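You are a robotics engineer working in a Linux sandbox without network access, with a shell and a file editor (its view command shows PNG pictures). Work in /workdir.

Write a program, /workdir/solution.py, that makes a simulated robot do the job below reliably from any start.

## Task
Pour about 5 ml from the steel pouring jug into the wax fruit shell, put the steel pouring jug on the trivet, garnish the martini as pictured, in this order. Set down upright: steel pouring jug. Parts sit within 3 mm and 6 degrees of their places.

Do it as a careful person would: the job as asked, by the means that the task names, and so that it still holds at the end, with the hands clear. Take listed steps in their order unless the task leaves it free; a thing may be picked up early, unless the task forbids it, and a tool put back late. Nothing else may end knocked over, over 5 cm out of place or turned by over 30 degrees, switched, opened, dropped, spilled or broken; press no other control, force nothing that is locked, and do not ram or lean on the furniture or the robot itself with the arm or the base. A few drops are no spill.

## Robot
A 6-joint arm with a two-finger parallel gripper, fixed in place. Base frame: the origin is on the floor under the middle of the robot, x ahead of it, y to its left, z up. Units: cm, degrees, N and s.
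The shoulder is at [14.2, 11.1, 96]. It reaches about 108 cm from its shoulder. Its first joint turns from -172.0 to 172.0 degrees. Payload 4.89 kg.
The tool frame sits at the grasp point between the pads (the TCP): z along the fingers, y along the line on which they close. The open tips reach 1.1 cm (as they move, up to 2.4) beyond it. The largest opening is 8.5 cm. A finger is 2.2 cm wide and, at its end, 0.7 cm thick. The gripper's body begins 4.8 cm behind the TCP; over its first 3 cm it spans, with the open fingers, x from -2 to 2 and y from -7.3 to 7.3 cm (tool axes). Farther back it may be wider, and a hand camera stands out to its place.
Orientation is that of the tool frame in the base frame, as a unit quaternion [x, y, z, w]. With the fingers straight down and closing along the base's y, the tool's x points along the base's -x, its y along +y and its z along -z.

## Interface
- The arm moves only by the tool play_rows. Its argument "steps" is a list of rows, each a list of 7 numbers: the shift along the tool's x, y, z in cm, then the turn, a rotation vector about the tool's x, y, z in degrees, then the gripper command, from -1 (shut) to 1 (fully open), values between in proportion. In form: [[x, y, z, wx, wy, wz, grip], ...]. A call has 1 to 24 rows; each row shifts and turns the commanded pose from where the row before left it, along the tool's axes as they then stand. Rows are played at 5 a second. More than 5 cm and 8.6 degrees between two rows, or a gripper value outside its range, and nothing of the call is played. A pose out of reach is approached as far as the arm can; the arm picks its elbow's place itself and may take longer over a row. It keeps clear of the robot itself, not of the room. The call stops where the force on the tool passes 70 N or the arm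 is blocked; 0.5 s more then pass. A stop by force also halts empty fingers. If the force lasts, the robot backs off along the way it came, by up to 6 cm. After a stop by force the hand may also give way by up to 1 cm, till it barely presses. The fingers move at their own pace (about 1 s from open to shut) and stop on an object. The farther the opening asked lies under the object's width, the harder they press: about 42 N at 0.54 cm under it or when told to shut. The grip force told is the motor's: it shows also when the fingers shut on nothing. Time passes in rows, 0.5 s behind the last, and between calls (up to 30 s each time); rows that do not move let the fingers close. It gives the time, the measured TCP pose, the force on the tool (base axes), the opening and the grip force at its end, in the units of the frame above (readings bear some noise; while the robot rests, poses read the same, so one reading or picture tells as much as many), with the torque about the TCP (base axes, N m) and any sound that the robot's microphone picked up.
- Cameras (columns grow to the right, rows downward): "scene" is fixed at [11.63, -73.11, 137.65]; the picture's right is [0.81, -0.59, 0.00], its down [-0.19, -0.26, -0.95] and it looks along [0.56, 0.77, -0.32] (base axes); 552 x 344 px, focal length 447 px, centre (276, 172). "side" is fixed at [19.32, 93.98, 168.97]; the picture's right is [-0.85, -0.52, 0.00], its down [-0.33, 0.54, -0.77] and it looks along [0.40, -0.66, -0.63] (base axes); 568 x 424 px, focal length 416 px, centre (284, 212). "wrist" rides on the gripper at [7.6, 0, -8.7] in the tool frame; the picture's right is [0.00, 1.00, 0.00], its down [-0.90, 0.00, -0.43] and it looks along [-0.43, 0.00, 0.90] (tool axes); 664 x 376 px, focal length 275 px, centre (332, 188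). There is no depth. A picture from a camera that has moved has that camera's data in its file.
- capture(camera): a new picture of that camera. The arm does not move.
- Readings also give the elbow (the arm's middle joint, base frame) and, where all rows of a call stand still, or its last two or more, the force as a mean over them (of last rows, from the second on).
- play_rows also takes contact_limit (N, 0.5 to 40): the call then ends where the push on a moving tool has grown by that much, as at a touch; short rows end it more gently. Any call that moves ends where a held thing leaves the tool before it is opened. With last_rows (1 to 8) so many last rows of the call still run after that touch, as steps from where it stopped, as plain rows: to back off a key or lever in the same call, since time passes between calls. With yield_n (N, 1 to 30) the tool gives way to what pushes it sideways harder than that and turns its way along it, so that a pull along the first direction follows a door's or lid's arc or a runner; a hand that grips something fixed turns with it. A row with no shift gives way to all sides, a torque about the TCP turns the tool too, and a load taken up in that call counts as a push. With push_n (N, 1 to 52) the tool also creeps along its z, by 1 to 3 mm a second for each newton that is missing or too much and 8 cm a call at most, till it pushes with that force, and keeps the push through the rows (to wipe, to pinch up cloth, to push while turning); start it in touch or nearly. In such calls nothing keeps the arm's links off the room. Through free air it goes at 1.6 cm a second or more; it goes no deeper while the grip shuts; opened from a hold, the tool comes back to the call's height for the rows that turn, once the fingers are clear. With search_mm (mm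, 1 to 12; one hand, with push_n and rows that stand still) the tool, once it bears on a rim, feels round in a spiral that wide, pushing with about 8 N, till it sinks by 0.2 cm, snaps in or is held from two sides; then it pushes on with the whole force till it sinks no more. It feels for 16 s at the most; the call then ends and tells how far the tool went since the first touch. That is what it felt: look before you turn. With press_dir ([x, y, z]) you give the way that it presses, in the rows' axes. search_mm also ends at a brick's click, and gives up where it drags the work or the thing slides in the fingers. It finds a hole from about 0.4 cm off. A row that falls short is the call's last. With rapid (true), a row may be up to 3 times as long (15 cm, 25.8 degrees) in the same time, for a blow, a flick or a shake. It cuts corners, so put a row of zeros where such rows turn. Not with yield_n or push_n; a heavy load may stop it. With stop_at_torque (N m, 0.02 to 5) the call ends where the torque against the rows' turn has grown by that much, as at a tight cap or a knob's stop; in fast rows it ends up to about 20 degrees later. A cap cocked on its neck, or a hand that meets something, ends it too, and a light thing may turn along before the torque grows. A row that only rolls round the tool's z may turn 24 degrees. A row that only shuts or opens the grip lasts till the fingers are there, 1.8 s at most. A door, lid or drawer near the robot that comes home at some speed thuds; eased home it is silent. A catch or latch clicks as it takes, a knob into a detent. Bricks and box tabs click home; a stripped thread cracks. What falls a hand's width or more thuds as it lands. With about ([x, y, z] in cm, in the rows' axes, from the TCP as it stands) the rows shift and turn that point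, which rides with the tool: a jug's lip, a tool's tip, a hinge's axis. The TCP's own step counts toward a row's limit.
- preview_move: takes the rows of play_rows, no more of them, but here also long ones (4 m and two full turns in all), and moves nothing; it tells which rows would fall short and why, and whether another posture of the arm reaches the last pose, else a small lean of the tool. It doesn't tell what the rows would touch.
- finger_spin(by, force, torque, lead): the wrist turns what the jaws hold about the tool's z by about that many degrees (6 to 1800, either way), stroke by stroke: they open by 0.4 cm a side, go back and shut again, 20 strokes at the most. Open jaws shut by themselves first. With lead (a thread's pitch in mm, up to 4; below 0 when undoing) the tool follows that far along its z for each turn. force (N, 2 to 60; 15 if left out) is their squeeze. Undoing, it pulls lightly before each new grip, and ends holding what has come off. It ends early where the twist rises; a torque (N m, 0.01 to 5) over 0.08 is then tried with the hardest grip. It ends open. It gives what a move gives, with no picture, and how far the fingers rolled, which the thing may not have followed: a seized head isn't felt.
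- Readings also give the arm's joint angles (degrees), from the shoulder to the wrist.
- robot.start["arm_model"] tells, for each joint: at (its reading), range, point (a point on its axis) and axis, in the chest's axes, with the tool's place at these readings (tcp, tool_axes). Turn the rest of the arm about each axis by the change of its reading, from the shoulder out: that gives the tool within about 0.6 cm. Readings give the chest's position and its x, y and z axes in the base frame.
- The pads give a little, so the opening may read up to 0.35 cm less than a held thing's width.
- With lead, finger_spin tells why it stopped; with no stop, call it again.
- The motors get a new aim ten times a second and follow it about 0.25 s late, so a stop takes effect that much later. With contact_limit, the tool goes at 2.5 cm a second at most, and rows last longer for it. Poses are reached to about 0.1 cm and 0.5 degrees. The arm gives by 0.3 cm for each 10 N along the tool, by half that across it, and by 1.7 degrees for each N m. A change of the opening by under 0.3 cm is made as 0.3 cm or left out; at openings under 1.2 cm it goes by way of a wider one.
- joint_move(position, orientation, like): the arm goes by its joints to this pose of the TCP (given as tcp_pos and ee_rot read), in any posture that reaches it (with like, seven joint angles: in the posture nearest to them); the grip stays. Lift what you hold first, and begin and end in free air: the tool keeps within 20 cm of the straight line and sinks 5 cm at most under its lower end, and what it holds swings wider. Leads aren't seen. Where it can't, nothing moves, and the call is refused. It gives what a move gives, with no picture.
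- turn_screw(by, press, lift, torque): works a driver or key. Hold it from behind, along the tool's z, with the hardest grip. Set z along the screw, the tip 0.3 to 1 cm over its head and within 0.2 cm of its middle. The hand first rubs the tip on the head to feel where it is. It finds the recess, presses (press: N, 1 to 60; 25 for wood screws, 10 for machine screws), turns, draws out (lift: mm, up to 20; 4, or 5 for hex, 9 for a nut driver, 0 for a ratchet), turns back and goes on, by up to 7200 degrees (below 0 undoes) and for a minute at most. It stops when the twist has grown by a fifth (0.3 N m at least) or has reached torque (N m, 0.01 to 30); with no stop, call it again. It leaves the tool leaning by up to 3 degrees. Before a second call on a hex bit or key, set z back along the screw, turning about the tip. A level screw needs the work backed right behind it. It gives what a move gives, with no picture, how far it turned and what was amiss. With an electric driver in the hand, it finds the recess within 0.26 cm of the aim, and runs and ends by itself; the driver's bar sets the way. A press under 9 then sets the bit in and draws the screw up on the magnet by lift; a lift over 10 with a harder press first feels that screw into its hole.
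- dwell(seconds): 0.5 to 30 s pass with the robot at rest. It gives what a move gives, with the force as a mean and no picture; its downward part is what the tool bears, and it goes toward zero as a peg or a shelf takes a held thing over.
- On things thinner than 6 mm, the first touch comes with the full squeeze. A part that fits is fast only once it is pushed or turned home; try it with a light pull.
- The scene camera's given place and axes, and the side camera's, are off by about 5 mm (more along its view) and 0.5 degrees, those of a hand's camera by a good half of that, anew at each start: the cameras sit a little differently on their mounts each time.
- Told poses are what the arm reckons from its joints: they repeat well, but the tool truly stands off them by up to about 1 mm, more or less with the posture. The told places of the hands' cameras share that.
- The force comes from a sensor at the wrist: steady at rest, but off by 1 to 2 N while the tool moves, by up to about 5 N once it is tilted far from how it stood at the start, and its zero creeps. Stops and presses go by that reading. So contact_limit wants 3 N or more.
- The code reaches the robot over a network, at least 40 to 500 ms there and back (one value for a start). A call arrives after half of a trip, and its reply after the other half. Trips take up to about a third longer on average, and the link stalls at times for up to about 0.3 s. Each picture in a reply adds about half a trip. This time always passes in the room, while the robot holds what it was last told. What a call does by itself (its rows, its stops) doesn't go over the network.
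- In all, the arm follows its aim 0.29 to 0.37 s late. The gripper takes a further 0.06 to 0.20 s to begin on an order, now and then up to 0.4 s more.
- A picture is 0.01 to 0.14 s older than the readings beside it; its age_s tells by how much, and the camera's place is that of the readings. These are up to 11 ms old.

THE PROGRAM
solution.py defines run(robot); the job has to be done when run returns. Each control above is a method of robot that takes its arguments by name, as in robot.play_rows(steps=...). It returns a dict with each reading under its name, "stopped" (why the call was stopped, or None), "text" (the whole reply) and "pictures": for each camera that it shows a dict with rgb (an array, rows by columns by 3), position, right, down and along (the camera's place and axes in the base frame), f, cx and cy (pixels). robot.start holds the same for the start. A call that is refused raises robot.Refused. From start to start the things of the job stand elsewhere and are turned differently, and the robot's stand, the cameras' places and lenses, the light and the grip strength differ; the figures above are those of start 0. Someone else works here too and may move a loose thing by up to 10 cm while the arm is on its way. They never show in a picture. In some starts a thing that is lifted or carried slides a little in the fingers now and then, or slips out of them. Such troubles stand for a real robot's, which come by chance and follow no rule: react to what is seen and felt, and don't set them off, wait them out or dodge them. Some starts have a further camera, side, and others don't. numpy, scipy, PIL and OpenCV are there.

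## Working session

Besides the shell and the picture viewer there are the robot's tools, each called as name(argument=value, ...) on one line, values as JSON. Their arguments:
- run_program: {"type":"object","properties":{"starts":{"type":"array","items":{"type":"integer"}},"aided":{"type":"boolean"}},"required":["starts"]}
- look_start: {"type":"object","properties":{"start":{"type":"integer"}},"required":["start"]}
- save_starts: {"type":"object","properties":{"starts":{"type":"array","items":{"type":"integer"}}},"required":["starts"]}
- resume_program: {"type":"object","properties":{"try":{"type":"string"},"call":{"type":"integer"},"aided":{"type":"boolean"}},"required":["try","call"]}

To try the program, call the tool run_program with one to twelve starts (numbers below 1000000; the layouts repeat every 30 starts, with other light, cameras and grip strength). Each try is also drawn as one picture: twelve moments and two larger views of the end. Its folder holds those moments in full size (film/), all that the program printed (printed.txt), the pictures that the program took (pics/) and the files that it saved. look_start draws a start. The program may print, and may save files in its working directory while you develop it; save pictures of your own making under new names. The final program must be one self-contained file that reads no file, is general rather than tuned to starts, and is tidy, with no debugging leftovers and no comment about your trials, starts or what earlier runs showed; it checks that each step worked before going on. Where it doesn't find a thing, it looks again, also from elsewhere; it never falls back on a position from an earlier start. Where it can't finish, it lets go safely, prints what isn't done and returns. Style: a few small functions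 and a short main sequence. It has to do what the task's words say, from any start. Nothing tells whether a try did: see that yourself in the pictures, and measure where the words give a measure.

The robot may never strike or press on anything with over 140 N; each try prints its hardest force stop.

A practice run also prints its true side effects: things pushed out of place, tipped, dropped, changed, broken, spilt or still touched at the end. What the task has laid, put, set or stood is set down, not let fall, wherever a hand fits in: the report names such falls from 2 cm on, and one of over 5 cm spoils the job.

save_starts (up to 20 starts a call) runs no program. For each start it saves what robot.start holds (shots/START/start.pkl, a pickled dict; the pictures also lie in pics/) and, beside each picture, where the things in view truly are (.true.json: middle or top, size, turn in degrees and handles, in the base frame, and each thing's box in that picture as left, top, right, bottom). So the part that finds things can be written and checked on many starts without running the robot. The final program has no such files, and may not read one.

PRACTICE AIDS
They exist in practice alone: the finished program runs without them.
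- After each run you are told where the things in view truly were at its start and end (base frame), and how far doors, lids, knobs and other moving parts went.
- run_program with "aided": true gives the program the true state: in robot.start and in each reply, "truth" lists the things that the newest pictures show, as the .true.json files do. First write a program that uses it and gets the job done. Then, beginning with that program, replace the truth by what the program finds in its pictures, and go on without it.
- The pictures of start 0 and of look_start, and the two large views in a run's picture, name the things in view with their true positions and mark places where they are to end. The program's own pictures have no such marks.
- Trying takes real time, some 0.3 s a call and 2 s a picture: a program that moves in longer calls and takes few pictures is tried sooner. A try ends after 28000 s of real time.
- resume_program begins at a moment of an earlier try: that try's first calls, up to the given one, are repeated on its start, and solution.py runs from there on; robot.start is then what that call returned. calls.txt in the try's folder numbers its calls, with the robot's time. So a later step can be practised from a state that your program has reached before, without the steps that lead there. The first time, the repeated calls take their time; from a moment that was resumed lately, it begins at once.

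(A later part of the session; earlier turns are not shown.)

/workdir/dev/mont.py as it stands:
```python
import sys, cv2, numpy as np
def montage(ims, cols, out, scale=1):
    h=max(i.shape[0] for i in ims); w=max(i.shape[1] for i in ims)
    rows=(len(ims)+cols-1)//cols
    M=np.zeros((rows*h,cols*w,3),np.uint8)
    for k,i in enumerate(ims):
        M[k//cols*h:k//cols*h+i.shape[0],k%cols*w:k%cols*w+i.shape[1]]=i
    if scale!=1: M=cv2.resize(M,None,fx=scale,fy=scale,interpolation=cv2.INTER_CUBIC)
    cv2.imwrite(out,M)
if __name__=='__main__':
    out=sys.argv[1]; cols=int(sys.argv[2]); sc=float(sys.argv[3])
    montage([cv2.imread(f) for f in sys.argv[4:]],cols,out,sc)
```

```bash
cd /workdir && cat src/50_find.py src/70_pour.py src/80_main.py
```

```text
# ---------------------------------------------------------------- finding things

CLOSE, WIDE = ((-26, -7), (0, -21), (26, -7)), ((-20, -14), (0, -4), (20, -14))
LEAST_SUPPORT = .33
ROW = {jug: 18, shell: 35, board: 55, garnish_board: 82}    # about how far along the table from the trivet to search first


def ways_to_rest(thing):
    """Upright and fallen: the looks, the turns, the axes along which it may be off and the slack in height, tilt and turn."""
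    upright = thing.looks, [turn(Z, yaw) for yaw in thing.yaws], (X, Y), (0, *thing.slack)
    turns = [turn(Z, heading) @ fall for fall in thing.falls for heading in range(0, 360, 15)]
    return [upright] + [(thing.side_looks or thing.looks, turns, (X, Y, Z), (.4, 6, 6, 8 * (len(thing.falls) > 1)))] * bool(turns)


def unhidden(views, thing, T):
    """The views without what hides a thing at a pose: other things in front of it, and the slot it stands in."""
    centre = apply(T, thing.middle)
    for view in views:
        depth, view = apply(inv(view.camera), centre)[2] + (thing.size > 8) * 30, copy.copy(view)
        view.floor = T[2, 3] + max(thing.sunk, thing.seat.depth * (T[2, 3] > TABLE + 5)) + .15 if thing.sunk and tilt_of(T) < 15 else 0.
        for other in LOOSE:
            P = view.tool @ view.hold if other is view.held else other.pose
            if other is not thing and P is not None:
                pieces = [(piece, apply(inv(view.camera) @ P, piece)[:, 2]) for piece in other.pieces() if apply(P, piece)[:, 2].max() > centre[2]]
                view = view.behind(P, [piece for piece, depths in pieces if depths.min() > .5 and depths.mean() < depth])
        yield view


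def fit(thing, centre, views, step):
    """The support and the pose of the best fit of a thing near a point, in any of its ways to rest."""
    found = []
    for fallen, (looks, turns, axes, slack) in enumerate(ways_to_rest(thing)):
        poses = [rested(thing, pose(centre) @ R @ inv(pose(thing.middle))) for R in turns]
        shown, offsets = list(unhidden(views, thing, poses[0])), lattice(step * (3.1 if fallen else 6.1), step, axes)
        for _, T in best([scan(looks, T, shown, offsets, 3) for T in poses], 3):
            support, T = refine(looks, rested(thing, T), shown, [.4, .4, *slack], (7, 5, 4, 3, 2, 2))
            found.append((support * (1 if not fallen else .95 if tilt_of(T) > 15 else .7), T))
    return best(found)[0]


def refit(thing, views, turning=True, more_looks=()):
    """The corrected pose of a thing that should not have moved."""
    looks, _, axes, slack = ways_to_rest(thing)[-1 if tilt_of(thing.pose) > 15 else 0]
    if thing.side_looks and apply(inv(thing.pose), views[-1].camera[:3, 3])[2] < thing.middle[2] + 3:
        looks, turning = thing.side_looks, len(axes) > 2
    views, looks = list(unhidden(views, thing, thing.pose)), [*looks, *more_looks]
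    guess = scan(looks, thing.pose, views, lattice(.46, .15, axes), 2)[1]
    support, T = refine(looks, guess, views, np.multiply([.5, .5, *slack], [.4] * 3 + [.4 * turning] * 3))
    log("refit", thing.name, support, step_of(inv(thing.pose) @ T), len(views))
    if support < LEAST_SUPPORT * .7:
        thing.sure = False
        raise Trouble(f"the {thing.name} is not where it was")
    return T


def sweep(thing, views, middle, reach, count=5):
    """The supports and poses of the likeliest finds of a thing round a point, on the table or on a board."""
    step, blur = (.4, 2) if thing.size < 4 else (.7, 3) if thing.size < 8 else (1, 4)
    offsets = np.vstack([lattice(7, step) + height * Z for height in ((.2, 1.4) if thing in GARNISH else (0,))])
    found, kept, others = [], [], Space(placed(thing, board, garnish_board, trivet), 0)
    for looks, turns, _, _ in ways_to_rest(thing):
        poses = [R @ inv(pose(thing.middle)) for R in turns[::2 if len(turns) < 30 else 3]]
        poses = [shift(z=TABLE - apply(T, np.vstack(thing.pieces()))[:, 2].min()) @ T for T in poses]
        for place in middle * [1, 1, 0] + lattice(reach, 9.8):
            found += best([scan(looks, pose(place) @ T, views, offsets, blur) for T in poses], 2)
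    for _, T in best(found, len(found)):
        centre = apply(T, thing.middle)
        new = all(np.linalg.norm(centre - apply(P, thing.middle)) > 2.5 for _, P in kept)
        if new and len(kept) < count and others.gap(np.r_[centre, 0][None]) > .5:
            kept.append(fit(thing, centre, views, max(.39, step * .8)))
    log("sweep", thing.name, *[np.r_[s, apply(T, thing.middle)] for s, T in best(kept, 2)])
    return [(support, T) for support, T in best(kept, count) if support > LEAST_SUPPORT]


def inspect(arm, thing, T):
    """Look closely at a pose where a thing may be, and take its true one if it is there. Gives the views then."""
    centre, distance = apply(T, thing.middle), 11 + 2.1 * thing.size
    views = views_from(arm, viewpoints(arm, centre, distance, CLOSE, thing))
    support, found = fit(thing, centre, views, distance / 45)
    log("inspect", thing.name, support, found[:3, 3] - T[:3, 3], tilt_of(found))
    thing.sure = support > LEAST_SUPPORT
    if thing.sure:
        thing.pose = found
        return views


def along_table(y):
    return apply(trivet.pose, (-21, y, 0))


def locate(arm, thing):
    """Get a close fix on a thing, searching round its last place and then the whole work area if need be. Gives the close views."""
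    last = along_table(ROW.get(thing, ROW[garnish_board])) if thing.pose is None else np.r_[thing.centre()[:2], TABLE]
    views = thing.pose is not None and inspect(arm, thing, thing.pose)
    row = sorted(map(along_table, range(0, 120, 22)), key=lambda spot: np.linalg.norm(spot - last))
    spots = iter([last, *(last + lattice(11, 11)[[0, 4, 1, 3]]), *row])
    while not views:
        spot = next(spots, None)
        if spot is None:
            raise Trouble(f"the {thing.name} was not found")
        wide = views_from(arm, viewpoints(arm, spot, 26 + 2 * thing.size, WIDE))
        for _, T in sweep(thing, wide, spot, 15, 4)[:2]:
            views = views or inspect(arm, thing, T)
    return views


def spot(thing, views, middle, reach):
    """Take the best find of a thing in some views, if there is a good one."""
    thing.pose = next((T for _, T in sweep(thing, views, middle, reach)), thing.pose)


def remount(arm, views, mount):
    arm.mount = mount
    for view in views:
        view.remount(mount)


def set_by_pads(arm, views):
    remount(arm, views, nudge(np.median([step_of(mount_by_pads(view) @ inv(MOUNT)) for view in views], 0)) @ MOUNT)


def calibrate(arm):
    """Find how the camera is turned on the hand, from views of the serving board from three sides."""
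    locate(arm, board)
    views = [view for azimuth in (330, 90, 210)
             for view in views_from(arm, viewpoints(arm, board.centre(), 24, CLOSE[::2], board, (azimuth, azimuth + 30)))]
    views = list(unhidden(views, board, board.pose))
    support, board.pose = refine(board.looks, board.pose, views, [.3, .3, 0, 0, 0, 2], (6, 4, 3, 3, 2, 2, 2), [.003] * 3 + [.5] * 3)
    log("calibrated", support, step_of(views[0].mount @ inv(MOUNT)))
    if support < LEAST_SUPPORT * 1.15:
        raise Trouble(f"the {board.name} is not where it was")
    arm.mount = views[0].mount


def find_trivet(arm):
    """Find the trivet at the right end of the table, and with it the fittings round the work. Gives the views."""
    views = []
    for x, y in (52, -18), (52, -34), (58, -4), (58, -46):
        views += views_from(arm, [shift(x, y, 127) @ FINGERS_DOWN @ turn(Y, -10)])
        set_by_pads(arm, views)
        for support, T in sweep(trivet, views, np.array([76, -28, 0]), 30)[:1] if len(views) > 1 else ():
            if support > .6:
                trivet.pose, workshop.pose, leaflet.pose = T, T, T @ shift(-4, 63)
                return views
    raise Trouble(f"the {trivet.name} was not found")


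def survey(arm):
    """Find everything, from far and then from nearer."""
    views = find_trivet(arm)[:1] + [views_from(arm, viewpoints(arm, along_table(y), 46, [(0, -10)]))[0] for y in (15, 42, 68, 94)]
    set_by_pads(arm, views)
    spot(leaflet, views, leaflet.centre(), 10)
    for thing in jug, garnish_board, board, shell:
        spot(thing, views, along_table(ROW[thing]), 15)
    if garnish_board.pose is None:
        locate(arm, garnish_board)
    middle = garnish_board.centre()
    views = views[3:] + [view for y in (-5, 9) for view in views_from(arm, viewpoints(arm, middle + y * Y, 36, WIDE[::2]))]
    for thing in martini, shot, lime, straw, sign, swirl, blossom:
        spot(thing, views, middle, 35 if thing is martini else 22)
    for thing in martini, jug:
        locate(arm, thing)
    UNSEEN.clear()
    for thing in GARNISH:
        if thing.pose is None:
            locate(arm, thing)


# ---------------------------------------------------------------- pouring

LEVELS = np.arange(.35, 2.05, .02)
RADII = np.interp(LEVELS, (.35, .6, .9, 1.1, 1.5, 1.8, 2.05), (.4, .8, 1.08, 1.18, 1.3, 1.36, 1.41))
VOLUMES = np.cumsum(np.pi * RADII ** 2 * .02)
ENOUGH, READY_TILT, FIRST_TILT, LAST_TILT = 4.5, 68., 78.5, 92.


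def follow_lip(arm, view):
    """Correct the tipped jug's place in the hand by where the view shows its lip."""
    T = view.tool @ arm.hold
    support, seen = refine([JUG_RIM], T, [view], [.15, .15, .15, 1, 1, 1], (14, 10, 7, 5, 3, 2, 2))
    slide, ray = apply(seen, LIP) - apply(T, LIP), unit(apply(T, LIP) - view.camera[:3, 3])
    log("lip", support, slide - ray * (slide @ ray), slide @ ray)
    if not arm.grips() or support < LEAST_SUPPORT or np.linalg.norm(np.cross(slide, ray)) > 1:
        raise Trouble(f"the {jug.name} has slid in the fingers")
    arm.hold = view.hold = inv(view.tool) @ pose(slide - ray * (slide @ ray)) @ T
    return view


def wall_colours(view):
    """How yellow the shell's inner wall is, level by level, where the view shows it."""
    view = view.behind(view.tool @ view.hold, JUG_RIM[1])
    support, T = refine(shell.looks, shell.pose, [view], [.1, .1, .02, 0, 0, 0])
    if support < LEAST_SUPPORT * .7:
        raise Trouble(f"the {shell.name} is not where it was")
    wall, eye = np.array([ring(r, z) for r, z in zip(RADII, LEVELS)]), apply(inv(T), view.camera[:3, 3])
    mouth = wall + (eye - wall) * ((2.1 - wall[..., 2:]) / (eye[2] - wall[..., 2:]))
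    uv = view.project(apply(T, wall))
    shown = (np.linalg.norm(mouth[..., :2], axis=-1) < 1.25) & (sample(view.free, uv) > .9)
    return np.where(shown, sample(view.shade("yellow", 1.2), uv), np.nan)


class Gauge:
    """Tells the wax in the shell (ml) by the level up to which its wall has turned yellow."""
    empty = None

    def read(self, view):
        colours = wall_colours(view)
        self.empty = np.nanmedian(colours) if self.empty is None else self.empty
        votes = np.cumsum(np.nansum(np.tanh((colours - self.empty - .12) / .06), axis=1))
        return VOLUMES[votes.argmax()] if votes.max() > 10 else 0.


def over_shell(heading, side, tilt, above=0.):
    """The jug's pose with its lip over the shell, rolled so that the camera sees past it."""
    height = max(3.1, .8 + LIP[2] * np.cos(np.radians(tilt)) - .45 * np.sin(np.radians(tilt))) + above
    lip = shift(-.25 + (above > 0) * min(4, .7 * (height - 3.1)), side * .75, height)
    return pose(shell.pose[:3, 3]) @ turn(Z, heading) @ lip @ turn(Y, tilt) @ turn(Z, side * 18) @ pose(-LIP)


def plan_pour():
    """The grip on the jug's rim, the side it is on and the heading to pour in."""
    obstacles, reach, options = space(jug), access(jug), []
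    for (_, grip, width), side in zip(jug.grips, (1, -1)):
        load = carried(inv(grip), skin(jug.solids))
        for heading in ALL_ROUND if reach(jug.pose @ grip, width) > .3 else ():
            stages = (0, 2.5), (35, 2.5), (READY_TILT, 2.5), (FIRST_TILT - 3,), (86,)
            if all(obstacles.room(over_shell(heading, side, *stage) @ grip, width, load) > .3 for stage in stages):
                options.append((-abs(wrap(heading - bearing(shell.centre() - jug.centre()))), grip, width, side, heading))
    if not options:
        raise Trouble("no room to pour")
    return best(options)[0][1:]


def dribble(arm, tool, gauge):
    """Tip the jug in short nods, a little farther each time, till the shell holds enough."""
    def measure():
        return gauge.read(follow_lip(arm, arm.look()))
    tilt, poured = FIRST_TILT, measure()
    while poured < ENOUGH or measure() < ENOUGH - .2:
        if tilt > LAST_TILT or not arm.play([tool(tilt - less) for less in [1.5] + [0] * 5 + [1.5] + [3] * 5]):
            raise Trouble("the pour was cut short")
        before, poured = poured, measure()
        log("nod", tilt, poured)
        tilt += .4 if poured == 0 else .1 * (poured - before) + .2 * (poured - before < .4)


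def pour(arm, gauge):
    def tool(tilt, above=0.):
        return over_shell(heading, side, tilt, above) @ inv(arm.hold)

    def swing(start, end):
        return arm.play([tool(start + (end - start) * share, 2.5) for share in np.sin(np.linspace(0, np.pi / 2, 24)[1:]) ** 2])
    for thing in trivet, shell, jug:
        locate(arm, thing)
    grip, width, side, heading = plan_pour()
    pick(arm, jug, grip, width)
    fit_hold(arm, views_from(arm, [tool(0, 2.5)], PACE[jug]))
    try:
        if not (arm.move(tool(0, 2.5), .3) and swing(0, READY_TILT)):
            raise Trouble("the pour was cut short")
        wall_colours(follow_lip(arm, arm.look()))
        arm.move(tool(FIRST_TILT - 3), .3)
        dribble(arm, tool, gauge)
    finally:
        tilt = min(READY_TILT, tilt_of(arm.aim @ arm.hold))
        arm.move(tool(tilt, 2.5), .3)
        swing(tilt, 0)


def park_jug(arm):
    if arm.held:
        fit_hold(arm, [arm.look()])
        reach, tools = access(jug, trivet), {yaw: jug.seat.pose(yaw) @ inv(arm.hold) for yaw in ALL_ROUND}
        insert(arm, jug.seat, max(tools, key=lambda yaw: min(reach(tools[yaw], arm.opening), 1.5) - effort(arm.aim, tools[yaw])))
    put_back(arm)
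    assemble(arm, jug)


# ---------------------------------------------------------------- the job

def attempt(arm, step, *arguments):
    """Do a step, beginning it anew after trouble. Tells whether it was done."""
    for _ in range(3):
        try:
            step(arm, *arguments)
            return True
        except (Trouble, arm.robot.Refused) as trouble:
            print(trouble)
            put_back(arm)
    return False


def clear_away(arm):
    arm.travel(shift(45, 20, 125) @ FINGERS_DOWN)


def run(robot):
    arm = Arm(robot)
    steps = [("finding the things", survey), ("calibrating the camera", calibrate),
             ("pouring the wax", pour, Gauge()), ("putting the jug on the trivet", park_jug),
             *((f"standing up the {thing.name}", stand_up, thing) for thing in (shot, swirl)),
             *((f"placing the {thing.name}", assemble, thing) for thing in GARNISH)]
    while steps and attempt(arm, *steps[0][1:]):
        steps.pop(0)
    attempt(arm, clear_away)
    print("Not done: " + ", ".join(step[0] for step in steps) if steps else "Done.")
```

```bash
cd /workdir && cat src/60_place.py; cat dev/spy.py dev/extra.py dev/nopour.py
```

```text
# ---------------------------------------------------------------- picking and placing

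PADS = shift(z=.5)
PACE = {jug: .7, shell: .5, martini: .7}
TRIES = np.vstack([np.zeros((2, 3)), ring(.15, n=6), ring(.3, n=6) @ turn(Z, 30)[:3, :3]])
HEAD = shift(z=3.45)
STEM = moved(inv(HEAD), [("green", [lathe((.07, 0), (.13, .06), (.16, .16), (.16, 3), n=12)])])


def back_off(thing):
    return shift(z=-max(4., 1.3 * thing.size))


def gap_for(width):
    return width + (1.2 if width > 2 else 1.7)


def access(thing, *without):
    """A measure of how freely the hand gets at a thing by a grip: below 0 if it doesn't."""
    hard, soft = Space(placed(thing)), Space(placed(thing, board, garnish_board, *without), 0)

    def room(T, width):
        poses = T, T @ back_off(thing), shift(z=3) @ T
        if any(hard.room(P, opening) < .08 for P, opening in [(T, width), *((P, gap_for(width)) for P in poses)]):
            return -1.
        return min(soft.room(P, gap_for(width)) for P in poses)
    return room


def plan(arm, thing, seat):
    """The grip on a thing and its turn in a seat that suit the hand best."""
    at_start, at_seat, options = access(thing), access(thing, seat.base), []
    for cost, grip, width in thing.grips:
        A = thing.pose @ grip
        room = at_start(A, width)
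        for yaw_cost, yaw in seat.yaws() if room > 0 else ():
            way = effort(arm.aim, A) + 1.5 * effort(A, seat.pose(yaw) @ grip)
            options.append((cost + yaw_cost + way + 6 * abs(A[2, 1]), room, grip, width, yaw))
    choice, least = None, np.inf
    for cost, room, grip, width, yaw in sorted(options, key=lambda option: option[0]):
        if cost < least:
            room = min(room, at_seat(seat.pose(yaw) @ grip, width), 1.5)
            if room > 0 and cost + 1.5 * (1.5 - room) < least:
                choice, least = (grip, width, yaw), cost + 1.5 * (1.5 - room)
    if choice is None:
        raise Trouble(f"no way to get hold of the {thing.name}")
    log("plan", thing.name, least, step_of(inv(FINGERS_DOWN) @ choice[0]), choice[1:])
    return choice


def withdraw(arm, thing, width):
    arm.grip(gap_for(width))
    arm.move(arm.aim @ back_off(thing), .4)


def pick(arm, thing, grip, width):
    arm.grip(gap_for(width))
    seen = refit(thing, views_on_arrival(arm, thing.pose @ grip @ back_off(thing)))
    if thing is not martini or tilt_of(seen) > 15:
        thing.pose = seen
    if arm.move(thing.pose @ grip, .4, contact_limit=6):
        landing = step_of(inv(thing.pose @ grip) @ arm.tool)
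        arm.grip(width - .6)
        log("gripped", thing.name, landing, arm.opening, arm.reading["gripper_force"], arm.reading["force"])
    if not (arm.grips() and -.6 < arm.opening - width < .5):
        withdraw(arm, thing, max(width, arm.opening) if arm.grips() else width)
        raise Trouble(f"the fingers missed the {thing.name}")
    thing.mark_seated(False)
    arm.held, arm.hold, arm.taken = thing, inv(grip @ nudge(landing * [1, 0, 1, 0, 1, 0])), arm.aim
    if not arm.move(shift(z=thing.sunk + 2.5) @ arm.aim, .25):
        raise Trouble(f"the {thing.name} did not come up")
    log("lifted", arm.opening, arm.reading["gripper_force"], arm.reading["force"])
    fit_hold(arm, [arm.look()])


def fit_hold(arm, views):
    """See that the hand still holds its thing, and correct the pose of a heavy one: it may have slid or turned between the pads."""
    looks, near = moved(inv(PADS) @ arm.hold, arm.held.held_looks), [copy.copy(view) for view in views]
    support, T = 1., np.eye(4)
    for view in near:
        view.tool, view.floor = inv(PADS), -99.
        view.remount(view.mount)
    if sum(len(uv) for *_, uv in edges(near[0], T, looks)) > 60:
        guesses = best([scan(looks, turn(Y, angle), near, lattice(.9, .1, (X, Z)), 1.5) for angle in range(-24, 25, 2)], 4)
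        stay, *slid = (refine(looks, T, near, arm.held.play) for T in [T, *(T for _, T in guesses)])
        support, T = best([(stay[0] + .04, stay[1]), *slid])[0]
        log("hold", arm.held.name, stay[0], step_of(stay[1]), *([best(slid)[0][0], step_of(T)] if T is not stay[1] else []))
    if support < LEAST_SUPPORT * 1.3 or not arm.grips():
        raise Trouble(f"the {arm.held.name} has slipped in the fingers")
    arm.hold = PADS @ T @ inv(PADS) @ arm.hold
    for view in views:
        view.hold = arm.hold


def let_go(arm):
    thing, arm.held = arm.held, None
    thing.pose = arm.tool @ arm.hold if arm.grips() else rested(thing, pose(arm.tool[:3, 3]))
    withdraw(arm, thing, arm.opening)


def lower(arm, T, pace=.02, force=4):
    """Creep down to a pose, or a little past it, till something bears. Gives the height left."""
    arm.play(line(arm.aim, shift(z=-1) @ T, pace), contact_limit=force)
    return arm.tool[2, 3] - T[2, 3]


def steer(arm, *poses):
    """Go gently from pose to pose, making up for the arm's lag at each, till something bears."""
    for T in poses:
        if not arm.move(T, .2, contact_limit=6):
            break
        log("steered", (arm.tool - T)[:3, 3])
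        arm.aim = arm.tool


def sight_stem(arm, view):
    """Correct how the blossom has swung between the pads."""
    T = view.tool @ arm.hold
    support, seen = refine(STEM, T @ HEAD, [view.behind(T, blossom.pieces()[1:])], [.02, .02, .03, 5, 5, 0], (12, 8, 5, 3, 2, 2))
    log("stem", support, step_of(inv(T @ HEAD) @ seen))
    if support > LEAST_SUPPORT:
        arm.hold = inv(view.tool) @ seen @ inv(HEAD)


def sound(arm, seat, yaw):
    """Touch down beside a seat. That tells how high the held thing is, and a picture then shows it level with the hole."""
    sides = [seat.pose(yaw, seat.depth) @ inv(arm.hold) @ shift(y=side) for side in (.8, -.8)]
    T = min(sides, key=lambda T: apart(T @ arm.hold, seat.base.pose)[0])
    arm.move(shift(z=1) @ T, .25, contact_limit=6)
    height = lower(arm, T)
    arm.hold = inv(arm.tool) @ shift(z=-height) @ arm.tool @ arm.hold
    view, before = arm.look(), seat.base.pose
    if arm.held is blossom:
        sight_stem(arm, view)
    if not seat.radius:
        support, seat.base.pose = refine([seat.look], seat.base.pose, list(unhidden([view], seat.base, seat.base.pose)), [.1, .1, .03, 0, 0, 0], (4, 3, 2, 2))
    log("sounded", arm.held.name, height, 0. if seat.radius else support, (seat.base.pose - before)[:3, 3])
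    arm.move(shift(z=.8) @ arm.aim, .25)


def heel_in(arm, seat, T):
    """Dip one edge of a wide foot into its recess, push it against the wall there and right it. Gives the pose to lower it to."""
    foot, tilt = (shift(z=seat.depth) @ T @ arm.hold)[:3, 3], min(12, 32 / seat.radius)

    def heeled(way, angle, ahead, height):
        edge = pose(foot + seat.radius * way)
        return pose(ahead * way + height * Z) @ edge @ turn(np.cross(Z, way), angle) @ inv(edge) @ shift(z=seat.depth) @ T

    def room_for(way):
        P = heeled(way, tilt, -.5, -.4)
        return min(space(arm.held).room(P, arm.opening), space(arm.held, seat.base).room(P, arm.opening, arm.load()))
    room, way = best([(room_for(way), way) for way in np.outer((1, -1), unit(T[:3, 1] * (1, 1, 0)))])[0]
    log("heel", room)
    if room > .1:
        for stage in (tilt, -.5, .5), (tilt, -.5, -.38), (tilt, .05, -.38), (0, .2, -.33):
            if not arm.play(line(arm.aim, heeled(way, *stage), .3 if stage[2] > 0 else .1, eased=True), contact_limit=10):
                log("heel stopped", stage, arm.reading["force"])
                break
        arm.aim = arm.tool
        return shift(z=(T - arm.tool)[2, 3]) @ arm.tool
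    steer(arm, shift(z=seat.depth + .5) @ T, shift(z=seat.depth + .25) @ T)
    return T


def feel_for_seat(arm, seat, yaw):
    """Lower the held thing into its seat, trying round it if it lands on the rim."""
    for offset in TRIES:
        if seat.look:
            sound(arm, seat, yaw)
        T = pose(offset) @ seat.pose(yaw) @ inv(arm.hold)
        if not arm.grips() or space(arm.held).room(T, arm.opening) < -.15:
            raise Trouble(f"the {arm.held.name} has slipped in the fingers")
        if seat.radius:
            T = heel_in(arm, seat, T)
        else:
            steer(arm, *(shift(z=seat.depth + above) @ T for above in ((.6, .3) if seat.look else (1.2, .8))))
        left = lower(arm, T, min(.012 + .008 * seat.depth, .025), 8 if seat.look else 4)
        log("lowered", arm.held.name, offset[:2], "left", left, (arm.tool - T)[:2, 3], arm.reading["force"])
        if left < (.25 if seat.look else 1.2):
            return
        arm.move(shift(z=seat.depth + 1 - min(left, seat.depth)) @ arm.aim, .25)
    raise Trouble(f"the {arm.held.name} does not go in")


def insert(arm, seat, yaw):
    """Carry the held thing to a seat and leave it there."""
    def tool(height):
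        return seat.pose(yaw, height) @ inv(arm.hold)
    for _ in range(3):
        views = views_on_arrival(arm, tool(seat.depth + 2.5), PACE.get(arm.held, 1.))
        fit_hold(arm, views)
        if apart(arm.aim, tool(seat.depth + 2.5))[1] < 8 or space(arm.held).room(tool(0), arm.opening) < -.15:
            break
    if seat.depth:
        seat.base.pose = refit(seat.base, views, False, [seat.look] * (arm.held is martini))
    feel_for_seat(arm, seat, yaw)
    arm.look()
    let_go(arm)


def put_back(arm):
    """Set down what the hand holds where it was taken from or, if there is no way there, right below."""
    if arm.held and arm.grips():
        lay = tilt_of(arm.held.pose) > 15
        with contextlib.suppress(Trouble):
            fit_hold(arm, [arm.look()])
        target = arm.taken if lay else arm.held.pose @ inv(arm.hold)
        with contextlib.suppress(Trouble):
            arm.travel(shift(z=arm.held.sunk + 2.5 + lay * arm.held.size) @ target, .5)
        lower(arm, shift(z=(target - arm.aim)[2, 3]) @ arm.aim, force=10 if lay else 4)
        arm.hold = inv(target) @ arm.held.pose
    if arm.held:
        let_go(arm)


def is_seated(thing, views):
    seat = thing.seat
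    thing.mark_seated(False)
    if np.linalg.norm(thing.centre() - apply(seat.pose(), thing.middle)) < 2:
        if seat.depth:
            seat.base.pose = refit(seat.base, views, turning=False)
        D = inv(seat.pose()) @ thing.pose
        miss, askew = np.linalg.norm(apply(D, thing.middle) - thing.middle), abs(wrap(bearing(D[:, 0]), seat.period))
        log("seated", thing.name, apply(D, thing.middle) - thing.middle, tilt_of(D), wrap(bearing(D[:, 0]), seat.period))
        thing.mark_seated(miss < .3 + .3 * (seat.depth or 3) and tilt_of(D) < 9 and (seat.askew < 1 or askew < 3.5))
    return thing.seated


def assemble(arm, thing):
    """Bring a thing to its seat and see that it sits there."""
    if not thing.seat.base.sure:
        locate(arm, thing.seat.base)
    for tries_left in range(3, -1, -1):
        if is_seated(thing, locate(arm, thing)):
            return
        if tries_left:
            grip, width, yaw = plan(arm, thing, thing.seat)
            pick(arm, thing, grip, width)
            insert(arm, thing.seat, yaw)
    raise Trouble(f"the {thing.name} does not sit right")


def stand_up(arm, thing):
    """Stand a fallen thing on the freest part of the table, where it is easy to take again. The squat swirl rights itself there."""
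    if tilt_of(thing.pose) > 15 and locate(arm, thing) and tilt_of(thing.pose) > 15:
        others = Space(placed(thing), 0)
        places = [(others.gap(np.r_[apply(trivet.pose, place + 3 * Z), 0][None]), place) for place in block((-27, -22), range(0, 40, 4), [0])]
        lean = pose(Z * 1.6 * np.sin(np.radians(tilt_of(thing.pose))), thing.pose[:3, :3]) if thing is swirl else None
        seat = Seat(trivet, pose(best(places)[0][1]), 0, lean=lean)
        grip, width, yaw = plan(arm, thing, seat)
        pick(arm, thing, grip, width)
        insert(arm, seat, yaw)


import pickle,time,traceback,builtins
np.set_printoptions(precision=2,suppress=True,linewidth=250)
SPY=None
def log(*a):
    f=lambda x: '%.2f'%x if isinstance(x,(float,np.floating)) else str(np.round(np.array(x,float),2)) if isinstance(x,(list,tuple)) else str(x)
    builtins.print('%4.0f v%d c%d'%(SPY.t,SPY.n,SPY.calls),*map(f,a),file=open('log.txt','a'))
def print(*a,**k):
    log('PRINT',*a); builtins.print('[%.0f]'%SPY.t,*a,**k)
class Spy:
    def __init__(s,robot):
        s.t=0; s.r=robot; s.start=robot.start; s.Refused=robot.Refused; s.truth={}; s.last=robot.start; s.note(robot.start); s.n=0; s.calls=0; s.arm=None
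    def note(s,rep):
        s.t=rep.get('time_s',s.t+.4)
        for t in rep.get('truth',[]): s.truth[t['name']]=t
    def capture(s,camera):
        rep=s.r.capture(camera=camera); s.note(rep); s.n+=1; s.calls+=1; arm=s.arm
        tag='/'.join(f.name for f in traceback.extract_stack()[:-2] if f.name in globals() and f.name not in('run','_run','attempt','views_from'))
        extra=dict(mount=arm.mount,offset=arm.picture_offset,held=arm.held and arm.held.name,hold=arm.hold,poses={t.name:t.pose for t in THINGS})
        pickle.dump(dict(rep,t=s.t,tag=tag,last={k:v for k,v in s.last.items() if k not in('pictures','truth')},all=s.truth,**extra),open(f'v{s.n:03d}.pkl','wb'))
        return rep
    def __getattr__(s,name):
        def call(**kw):
            s.last=getattr(s.r,name)(**kw); s.note(s.last); s.calls+=1
            if s.last.get('stopped') and not 'contact_limit' in kw or 'sound' in s.last: log('STOP',s.last.get('stopped'),s.last.get('sound'),s.last.get('opening'),s.last.get('gripper_force'))
            return s.last
        return call
_Arm=Arm
class Arm(_Arm):
    def __init__(s,robot):
        global SPY
        SPY=Spy(robot); SPY.arm=s; _Arm.__init__(s,SPY)


class Late(Exception): pass
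def attempt(arm, step, *arguments):
    log('STEP',step.__name__,*[a.name for a in arguments if hasattr(a,'name')])
    for _ in range(2):
        if SPY.t>LIMIT: return False
        try:
            step(arm, *arguments)
            return True
        except (Trouble, arm.robot.Refused) as trouble:
            print(trouble)
            put_back(arm)
    return step not in (survey,calibrate) and not (arguments and arguments[0] is martini)
LIMIT=900


def run(robot):
    arm = Arm(robot)
    steps = [("finding the things", survey), ("calibrating the camera", calibrate),
             *((f"standing up the {thing.name}", stand_up, thing) for thing in (shot,swirl)),
             *((f"placing the {thing.name}", assemble, thing) for thing in GARNISH)]
    while steps and attempt(arm, *steps[0][1:]):
        steps.pop(0)
    attempt(arm, clear_away)
LIMIT=750
```

```bash
cd /workdir && cat dev/util.py dev/i1.py dev/p2.py dev/sm.py dev/lg.py; ls dev; ls
```

```text
import sys,pickle,glob,time,json,os
sys.path.insert(0,'/workdir/dev')
from mont import montage
from scipy.spatial.distance import cdist
for _f in sorted(glob.glob('/workdir/src/[1-8]*.py')): exec(open(_f).read())
np.set_printoptions(precision=3,suppress=True,linewidth=200)
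def loadv(d,tag=None):
    V=[]
    for f in sorted(glob.glob(f'/workdir/runs/{d}/v*.pkl')):
        r=pickle.load(open(f,'rb')); c=r['pictures']['wrist']
        if tag and r['tag']!=tag: continue
        R=np.array([c['right'],c['down'],c['along']]).T; u,_,vt=np.linalg.svd(R)
        V.append(dict(C=pose(c['position'],u@vt),rgb=c['rgb'],r=r,tag=r['tag'],truth=r.get('all')))
    return V
def prj(C,P):
    q=apply(inv(C),P); return q[...,:2]/q[...,2:]*275+[331.5,187.5]
def ortho(v,T,xr,yr,k,D=np.eye(4)):
    x,y=np.meshgrid(np.arange(*xr,1/k),np.arange(yr[1],yr[0],-1/k))
    u=prj(v['C']@D,apply(T,np.dstack([x,y,0*x]))).astype(np.float32)
    return cv2.remap(v['rgb'][...,::-1].copy(),u[...,0],u[...,1],cv2.INTER_CUBIC)
def grid(im,xr,yr,k,s=1):
    im=im.copy()
    for x in np.arange(np.ceil(xr[0]),xr[1],s):
        for y in np.arange(np.ceil(yr[0]),yr[1],s):
            cv2.circle(im,(int(round((x-xr[0])*k)),int(round((yr[1]-y)*k))),2 if x%5==0 and y%5==0 else 1,(0,0,255) if x==0 or y==0 else (0,255,0),-1)
    return im
def views_of(d,tag=None,mount=None):
    out=[]
    for v in loadv(d,tag):
        r=v['r']; L=r.get('last') or dict(tcp_pos=(v['C']@inv(MOUNT))[:3,3],opening=8.5); w=View(r['pictures']['wrist'],pose(L['tcp_pos'],told_tool(r['pictures']['wrist'])[:3,:3]),L['opening'],MOUNT if mount is None else mount); w.rgb=v['rgb']; w.truth=v['truth'] or {t['name']:t for t in r.get('truth',[])}; w.tag=v['tag']; out.append(w)
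    return out
def vortho(v,T,xr,yr,k):
    x,y=np.meshgrid(np.arange(*xr,1/k),np.arange(yr[1],yr[0],-1/k))
    u=v.project(apply(T,np.dstack([x,y,0*x]))).astype(np.float32)
    return cv2.remap(v.rgb[...,::-1].copy(),u[...,0],u[...,1],cv2.INTER_CUBIC)
def overlay(v,T,looks,size=400,pad=1.25,dots=True):
    P=np.vstack([p for _,ps in looks for p in ps]); u=v.project(apply(T,P)); c=(u.max(0)+u.min(0))/2; k=size/max((u.max(0)-u.min(0)).max()*pad,40)
    M=np.array([[-k,0,size/2+k*c[0]],[0,-k,size/2+k*c[1]]])
    im=cv2.warpAffine(v.rgb[...,::-1].copy(),M,(size,size),flags=cv2.INTER_CUBIC)
    im=(255*(im/255)**.8).astype(np.uint8)
    if dots:
      for _,sh,p,n,uv in edges(v,T,looks):
        o,cl=edge_offsets(v,sh,n,uv,2)
        for a,b,g in zip(uv,o,cl):
            cv2.circle(im,tuple((16*(M[:,:2]@a+M[:,2])).round().astype(int)),20,(0,255,0) if g>.4 and abs(b)<1 else (0,0,255),-1,cv2.LINE_AA,4)
    return im
def report(looks,T,V):
    for sh,ps in looks:
        A=[];b=[];w=[]
        for v in V:
            for _,s,p,n,uv in edges(v,T,[(sh,ps)]):
                o,cl=edge_offsets(v,s,n,uv,2.5); J=np.einsum('nk,nkj->nj',n,motion(lambda D:v.project(apply(T@D,p)))[...,:3])
                z=apply(inv(v.camera),apply(T,p))[:,2]
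                A.append(np.c_[J,275/z]);b.append(o);w.append(cl)
        if not A: continue
        A,b,w=map(np.concatenate,(A,b,w)); x=np.zeros(4)
        for s in (2,1,.7,.5,.5):
            W=w/(1+((b-A@x)/s)**2)**2; x=np.linalg.solve(A.T*W@A+np.eye(4),A.T@(W*b))
        print('   ',sh,'at',ps[0].mean(0).round(2),'shift',x[:3],'grow %.3f'%x[3],'support %.2f'%np.mean(w*(abs(b-A@x)<1)),'rms %.2f'%np.sqrt(np.sum(W*(b-A@x)**2)/W.sum()))
def rounded(a,b,r,z,c=(0,0)):
    p=ring(r,z,n=24); return p+np.sign(p*[1,1,0]+[1e-6,1e-6,0])*[a-r,b-r,0]+[*c,0]
def fitmodel(make,par,sets,slack,reaches=(6,5,4,3,3,2,2,2),pr=.3,fixed=()):
    """make(**par)->looks; sets: list of [T,views]; optimises par and poses (pieces keep vertex identity)"""
    names=[k for k in par if k not in fixed]; par=dict(par); p0=dict(par); T0=[s[0] for s in sets]
    for reach in reaches:
        L=make(**par); Ld=[make(**{**par,k:par[k]+.01}) for k in names]
        A=[];b=[];w=[]; n=len(names)+6*len(sets)
        for si,(T,V) in enumerate(sets):
            for v in V:
                for li,(sh,ps) in enumerate(L):
                    E=[e for e in edges(v,T,L) if e[0]==li]
                    if not E: continue
                    p,nr,uv=E[0][2:]
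                    allp=np.vstack(ps); D=cdist(p,allp); idx=np.argsort(D,1)[:,:2]; wd=1/(np.take_along_axis(D,idx,1)+1e-6); wd/=wd.sum(1,keepdims=True)
                    J=np.zeros((len(p),n))
                    for j,l2 in enumerate(Ld):
                        dp=((np.vstack(l2[li][1])-allp)[idx]*wd[...,None]).sum(1)
                        J[:,j]=np.sum(nr*(v.project(apply(T,p+dp))-uv),1)*100
                    J[:,len(names)+6*si:len(names)+6*si+6]=np.einsum('nk,nkj->nj',nr,motion(lambda D:v.project(apply(T@D,p))))
                    o,cl=edge_offsets(v,sh,nr,uv,reach); A.append(J);b.append(o);w.append(cl)
        A,b,w=map(np.concatenate,(A,b,w)); sl=[slack]*len(sets) if np.ndim(slack)==1 else slack
        prior=1/np.maximum(np.r_[[pr]*len(names),np.ravel(sl)],1e-4)**2
        sofar=np.r_[[par[k]-p0[k] for k in names],np.ravel([step_of(inv(a)@s[0]) for a,s in zip(T0,sets)])]; x=np.zeros(n)
        for s in reach*np.array([.8,.6,.4,.3,.3]):
            W=w/(1+((b-A@x)/s)**2)**2; x=np.linalg.solve(A.T*W@A+np.diag(prior),A.T@(W*b)-prior*sofar)
        for j,k in enumerate(names): par[k]+=x[j]
        for si,s in enumerate(sets): s[0]=s[0]@nudge(x[len(names)+6*si:][:6])
    print({k:round(float(v),3) for k,v in par.items()},'support %.2f'%np.mean(w*(abs(b-A@x)<1)))
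    for a,s in zip(T0,sets): print('   ',step_of(inv(a)@s[0]))
    return par
def BOARD_(bx=-6,by=1,br=3.9,sx=6,sy=3,sr=1.93,hx=.9,hy=-4.1,hr=.25,lx=7.6,ly=-4.2,ll=2.63,lw=.21):
    return [('±brown',[rounded(12,7,1.5,1.8)]),('dark',[ring(br,1.8,(bx,by))]),('dark',[ring(sr,1.8,(sx,sy))]),('dark',[ring(hr,1.8,(hx,hy))]),('dark',[block((lx-ll,lx+ll),(ly-lw,ly+lw),[1.8])])]


def load(d,i):
    r=pickle.load(open(f'/workdir/runs/{d}/v{i:03d}.pkl','rb')); p=r['pictures']['wrist']
    v=View(p,r['offset']@told_tool(p),r['last'].get('opening',8.5),r['mount']); v.rgb=p['rgb']; v.r=r; v.tag=r['tag']; v.i=i; v.truth=r['all']; return v
def loadall(d,pre=''):
    out=[]
    for f in sorted(glob.glob(f'/workdir/runs/{d}/v*.pkl')):
        r=pickle.load(open(f,'rb'))
        if 'wrist' in r['pictures'] and r['tag'].startswith(pre): out.append(load(d,int(f[-7:-4])))
    return out
log=lambda *a:None
BYNAME={t.name:t for t in THINGS}
def restore(v):
    for t in THINGS: t.pose=v.r['poses'][t.name]
_load=load
def load(d,i):
    v=_load(d,i); v.held=BYNAME.get(v.r['held']); v.hold=v.r['hold']; return v
def truepose(v,th):
    t=v.truth[th.name]; P=pose(t['centre'])@turn(Z,t['yaw'])@shift(z=-t['size'][2]/2)
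    return P@shift(2.15) if th is jug else P@turn(Z,90) if th is lime else P
def draw(v,items,k=1,crop=None):
    im=cv2.resize((255*(v.rgb[...,::-1]/255)**.8).astype(np.uint8),None,fx=k,fy=k,interpolation=cv2.INTER_CUBIC)
    for T,looks,col in items:
        for _,sh,p,n,uv in edges(v,T,looks,4):
            for a in uv: cv2.circle(im,tuple((16*((a+.5)*k-.5)).round().astype(int)),14,col,-1,cv2.LINE_AA,4)
    if crop is not None: im=im[int(crop[1]*k):int(crop[3]*k),int(crop[0]*k):int(crop[2]*k)].copy()
    cv2.putText(im,str(v.i),(5,18),0,.6,(0,0,255),2); return im
exec(open('dev/util.py').read())
ims=[]
for d,i in [a.split(':') for a in sys.argv[1:]]:
    v=load(d if 'start' in d else '019_start'+d,int(i)); restore(v); th=v.held
    T=v.tool@v.hold; r=4.6 if th is martini else 3 if th in(shot,sign,shell) else 1.8
    c=v.project(T[:3,3]+.3*Z); k=200/(r*275/apply(inv(v.camera),T[:3,3])[2])
    M=np.array([[-k,0,200+k*c[0]],[0,-k,200+k*c[1]]])
    im=cv2.warpAffine(v.rgb[...,::-1].copy(),M,(400,400),flags=cv2.INTER_CUBIC); im=(255*(im/255)**.7).astype(np.uint8)
    cv2.putText(im,f'{d[-7:]} {i}',(5,18),0,.6,(0,0,255),2); ims.append(im); print(d,i,th.name,v.tag,apply(inv(T),v.camera[:3,3]).round(1),(T[2,3]-th.seat.pose()[2,3]).round(2))
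montage(ims,4,'dev/m.png')
import sys,re
import numpy as np
for a in sys.argv[2:]:
    d,key=a.split(':'); out=[]; st=''
    for l in open(f'runs/{sys.argv[1]}_start{d}/log.txt'):
        g=re.findall(r'\[(.*?)\]',l); f=lambda s:np.array(s.split(),float); w=l.split()
        if w[3]=='steered': st='s%d,%d '%tuple((100*f(g[0])[:2]).round())
        if 'heel stopped' in l: st+='HS%s%s '%(g[0][-12:].split()[-2:],f(g[1]).round())
        if w[3]=='stem' and key=='blossom': st='st%s'%f(g[0])[3:5].round(1)
        if w[3]=='sounded' and key in l: out.append(st*(key=='blossom')+'(h%d b%d,%d)'%(round(100*float(l.split('[')[0].split()[-2])),*(100*f(g[0])[:2]).round())); st=''
        if w[3]=='lowered' and key in l:
            out.append(st+'@%d,%d:%d'%(*(100*f(g[1])).round(),round(100*float(l.split('left ')[1].split()[0])))); st=''
    print(a,' '.join(out[:16]))
import sys,re,glob
N={'steel pouring jug':'jug','wax fruit shell':'shell','martini candle':'martini','shot glass candle':'shot','wax cream swirl':'swirl','wax jasmine blossom':'blossom','name sign':'sign','wax lime slice':'lime','striped wax straw':'straw','serving board':'board'}
for d in sorted(glob.glob(f'/workdir/runs/{sys.argv[1]}_start*'),key=lambda s:int(s.split('start')[-1])):
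    if len(sys.argv)>2 and d.split('start')[-1] not in sys.argv[2:]: continue
    out=d.split('_')[-1][5:]+':'; pk=0; nod=None
    for l in open(d+'/log.txt'):
        for a,b in N.items(): l=l.replace(a,b)
        w=l.split()
        if w[3] not in ('lowered','steered','sounded','stem','heel') and pk: out+=' p%d'%pk; pk=0
        if w[3]=='STEP': out+=(' %sml'%nod if nod else '')+(' |%s %s'%(w[0],w[-1]) if w[4]!='stand_up' else ''); nod=None
        elif w[3]=='lowered': pk+=1
        elif w[3]=='nod': nod=w[-1]
        elif w[3]=='PRINT' and w[4]!='Not': out+=' !'+' '.join(w[5:])
        elif w[3]=='STOP': out+=' STOP'
        elif w[3]=='sweep' and int(w[0])>150: out+=' sw'
    print(out,'end',w[0])
import sys,re
d=sys.argv[1]; t0,t1=(int(a) for a in sys.argv[2:4]); skip=sys.argv[4].split(',') if len(sys.argv)>4 else []
N={'steel pouring jug':'jug','wax fruit shell':'shell','martini candle':'martini','shot glass candle':'shot','wax cream swirl':'swirl','wax jasmine blossom':'blossom','name sign':'sign','wax lime slice':'lime','striped wax straw':'straw','serving board':'board'}
pk=[]
def flush():
    global pk
    if pk: print('     pecks',' '.join(pk)); pk=[]
for l in open(f'/workdir/runs/{d}/log.txt'):
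    w=l.split()
    if not t0<=int(w[0])<=t1 or w[3] in skip: continue
    for a,b in N.items(): l=l.replace(a,b)
    l=re.sub(r' stopped in row.*| row \d+:.*','',l.strip()) if w[3]=='lowered' else l.strip()
    l=re.sub(r' +',' ',l).replace('[ ','[').replace(' ]',']').replace('0.','.').replace('1.0 ','1 ') if 0 else re.sub(r'(?<![0-9])0\.(?=[0-9])','.',re.sub(r' +',' ',l).replace('[ ','[').replace(' ]',']'))
    if w[3]=='lowered' and '[0. 0.] left' not in l: pk.append(l.split('left ')[1].split()[0]); continue
    flush(); print(l[:170])
flush()
b1.py
b2.py
b3.py
ba.py
base0.py
c1.py
c10.py
c11.py
c2.py
c3.py
c4.py
c5.py
c6.py
c7.py
c8.py
c9.py
cal.pkl
crops.py
d1.py
e1.py
e2.py
e3.py
e4.py
e5.py
e6.py
e7.py
e8.py
ed.py
extra.py
f1.py
f2.py
f3.py
f4.py
f5.py
g1.py
g2.py
g3.py
h1.py
h2.py
h3.py
i1.py
j1.py
j2.py
j3.py
j4.py
j5.py
j6.py
j7.py
j8.py
j9.py
k.py
lg.py
lying.pkl
m.png
m1.py
m10.py
m2.png
m2.py
m3.py
m4.py
m5.py
m6.py
m7.py
m8.py
m9.py
mock.py
mock2.py
mont.py
mounts.pkl
nopour.py
nr.py
nr2.py
p1.py
p2.py
s1.py
s10.py
s11.py
s12.py
s13.py
s2.py
s3.py
s4.py
s5.py
s6.py
s7.py
s8.py
s9.py
shell.pkl
show.py
sm.py
spy.py
src_017
src_019
src_021
swirls.pkl
t1.py
t2.py
util.py
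x0.py
x1.py
build.sh
dev
pics
runs
shots
solution.py
src
start0
```

```bash
cd /workdir && python dev/p2.py 021 1:sign 3:sign 4:sign 8:sign 10:sign 13:sign 17:sign 20:sign 22:sign 24:sign; for s in 1 3 4 8 10 13 17 20 22; do echo -n "$s: "; grep -h "sounded name sign" runs/021_start$s/log.txt | awk '{printf "%s ", $2}'; echo; done
```

```text
1:sign (h-2 b8,5) s4,9 @0,1:93 (h0 b-1,-2) s3,-3 @-2,0:88 (h1 b3,0) s7,7 @0,2:96 (h-1 b-2,1) s-3,-1 @1,-2:100 (h-4 b0,1) s4,2 @-3,-4:103 (h2 b0,-1) s3,-4 @-1,-1:93 (h1 b-2,0) s5,0 @2,-1:81 (h5 b0,-1) s4,3 @-1,5:87
3:sign (h1 b0,10) s1,-3 @8,-5:82 (h-1 b1,4) s7,-1 @3,-7:85 (h-2 b0,0) s3,1 @6,-3:98 (h-1 b1,1) s2,2 @-3,-5:93 (h1 b0,-1) s0,2 @-1,4:97 (h-3 b-1,1) s2,6 @2,-3:99 (h1 b1,-1) s3,-6 @7,0:-1
4:sign (h0 b-3,-18) s5,8 @2,7:-1
8:sign (h25 b-4,-1) s3,-1 @1,4:94 (h-1 b-3,-1) s4,1 @3,5:93 (h0 b0,0) s-1,4 @7,-6:97 (h0 b1,0) s4,-2 @4,0:95 (h0 b-3,-1) s-4,6 @4,-3:96 (h-2 b2,1) s-5,-1 @0,4:100 (h1 b-2,-1) s-3,5 @2,4:99 (h-2 b-1,0) s-5,0 @4,-5:4
10:sign (h-2 b-4,0) s-7,4 @-6,2:101 (h1 b1,0) s-3,1 @1,-2:98 (h0 b-1,0) s0,4 @3,1:99 (h0 b-1,0) s0,1 @2,-1:98 (h0 b-1,0) s-6,-5 @2,-3:99 (h1 b1,0) s0,4 @5,-1:95 (h-2 b2,0) s-8,3 @-5,0:99 (h-2 b1,0) s-6,-3 @-3,-2:2
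13:sign (h4 b-4,-6) s-1,-2 @-1,6:-1
17:sign (h0 b-1,-5) s3,2 @6,2:97 (h0 b0,-1) s1,-4 @-5,0:97 (h1 b1,4) s-7,0 @9,-2:97 (h-2 b0,2) s4,0 @-2,8:97 (h1 b9,0) s-6,-5 @10,-8:93 (h-2 b7,-10) s-5,2 @2,5:99 (h1 b2,3) s2,9 @4,4:97 (h0 b0,5) s2,2 @-3,7:98
20:sign (h0 b-3,-6) s1,-3 @2,1:87 (h7 b3,0) s-4,1 @-2,2:48 (h14 b2,-4) s4,-5 @4,-4:8
22:sign (h1 b2,12) s3,0 @1,-5:89 (h0 b3,1) s-2,6 @-1,2:94 (h1 b0,0) s-1,-5 @-11,3:99 (h-2 b0,2) s-2,-2 @2,-1:99 (h1 b5,1) s4,-7 @9,0:99 (h1 b-1,0) s-3,5 @1,3:99 (h-1 b-3,2) s4,0 @1,0:0
24:sign 
1: v144 v145 v146 v147 v148 v149 v150 v151 v152 v153 v154 v155 v156 v157 v168 
3: v173 v174 v175 v176 v177 v178 v179 
4: v156 
8: v173 v174 v175 v176 v177 v178 v179 v180 
10: v143 v144 v145 v146 v147 v148 v149 v150 
13: v140 
17: v153 v154 v155 v156 v157 v158 v159 v160 v161 v162 v163 v164 v165 v166 
20: v147 v148 v149 
22: v143 v144 v145 v146 v147 v148 v149 
```

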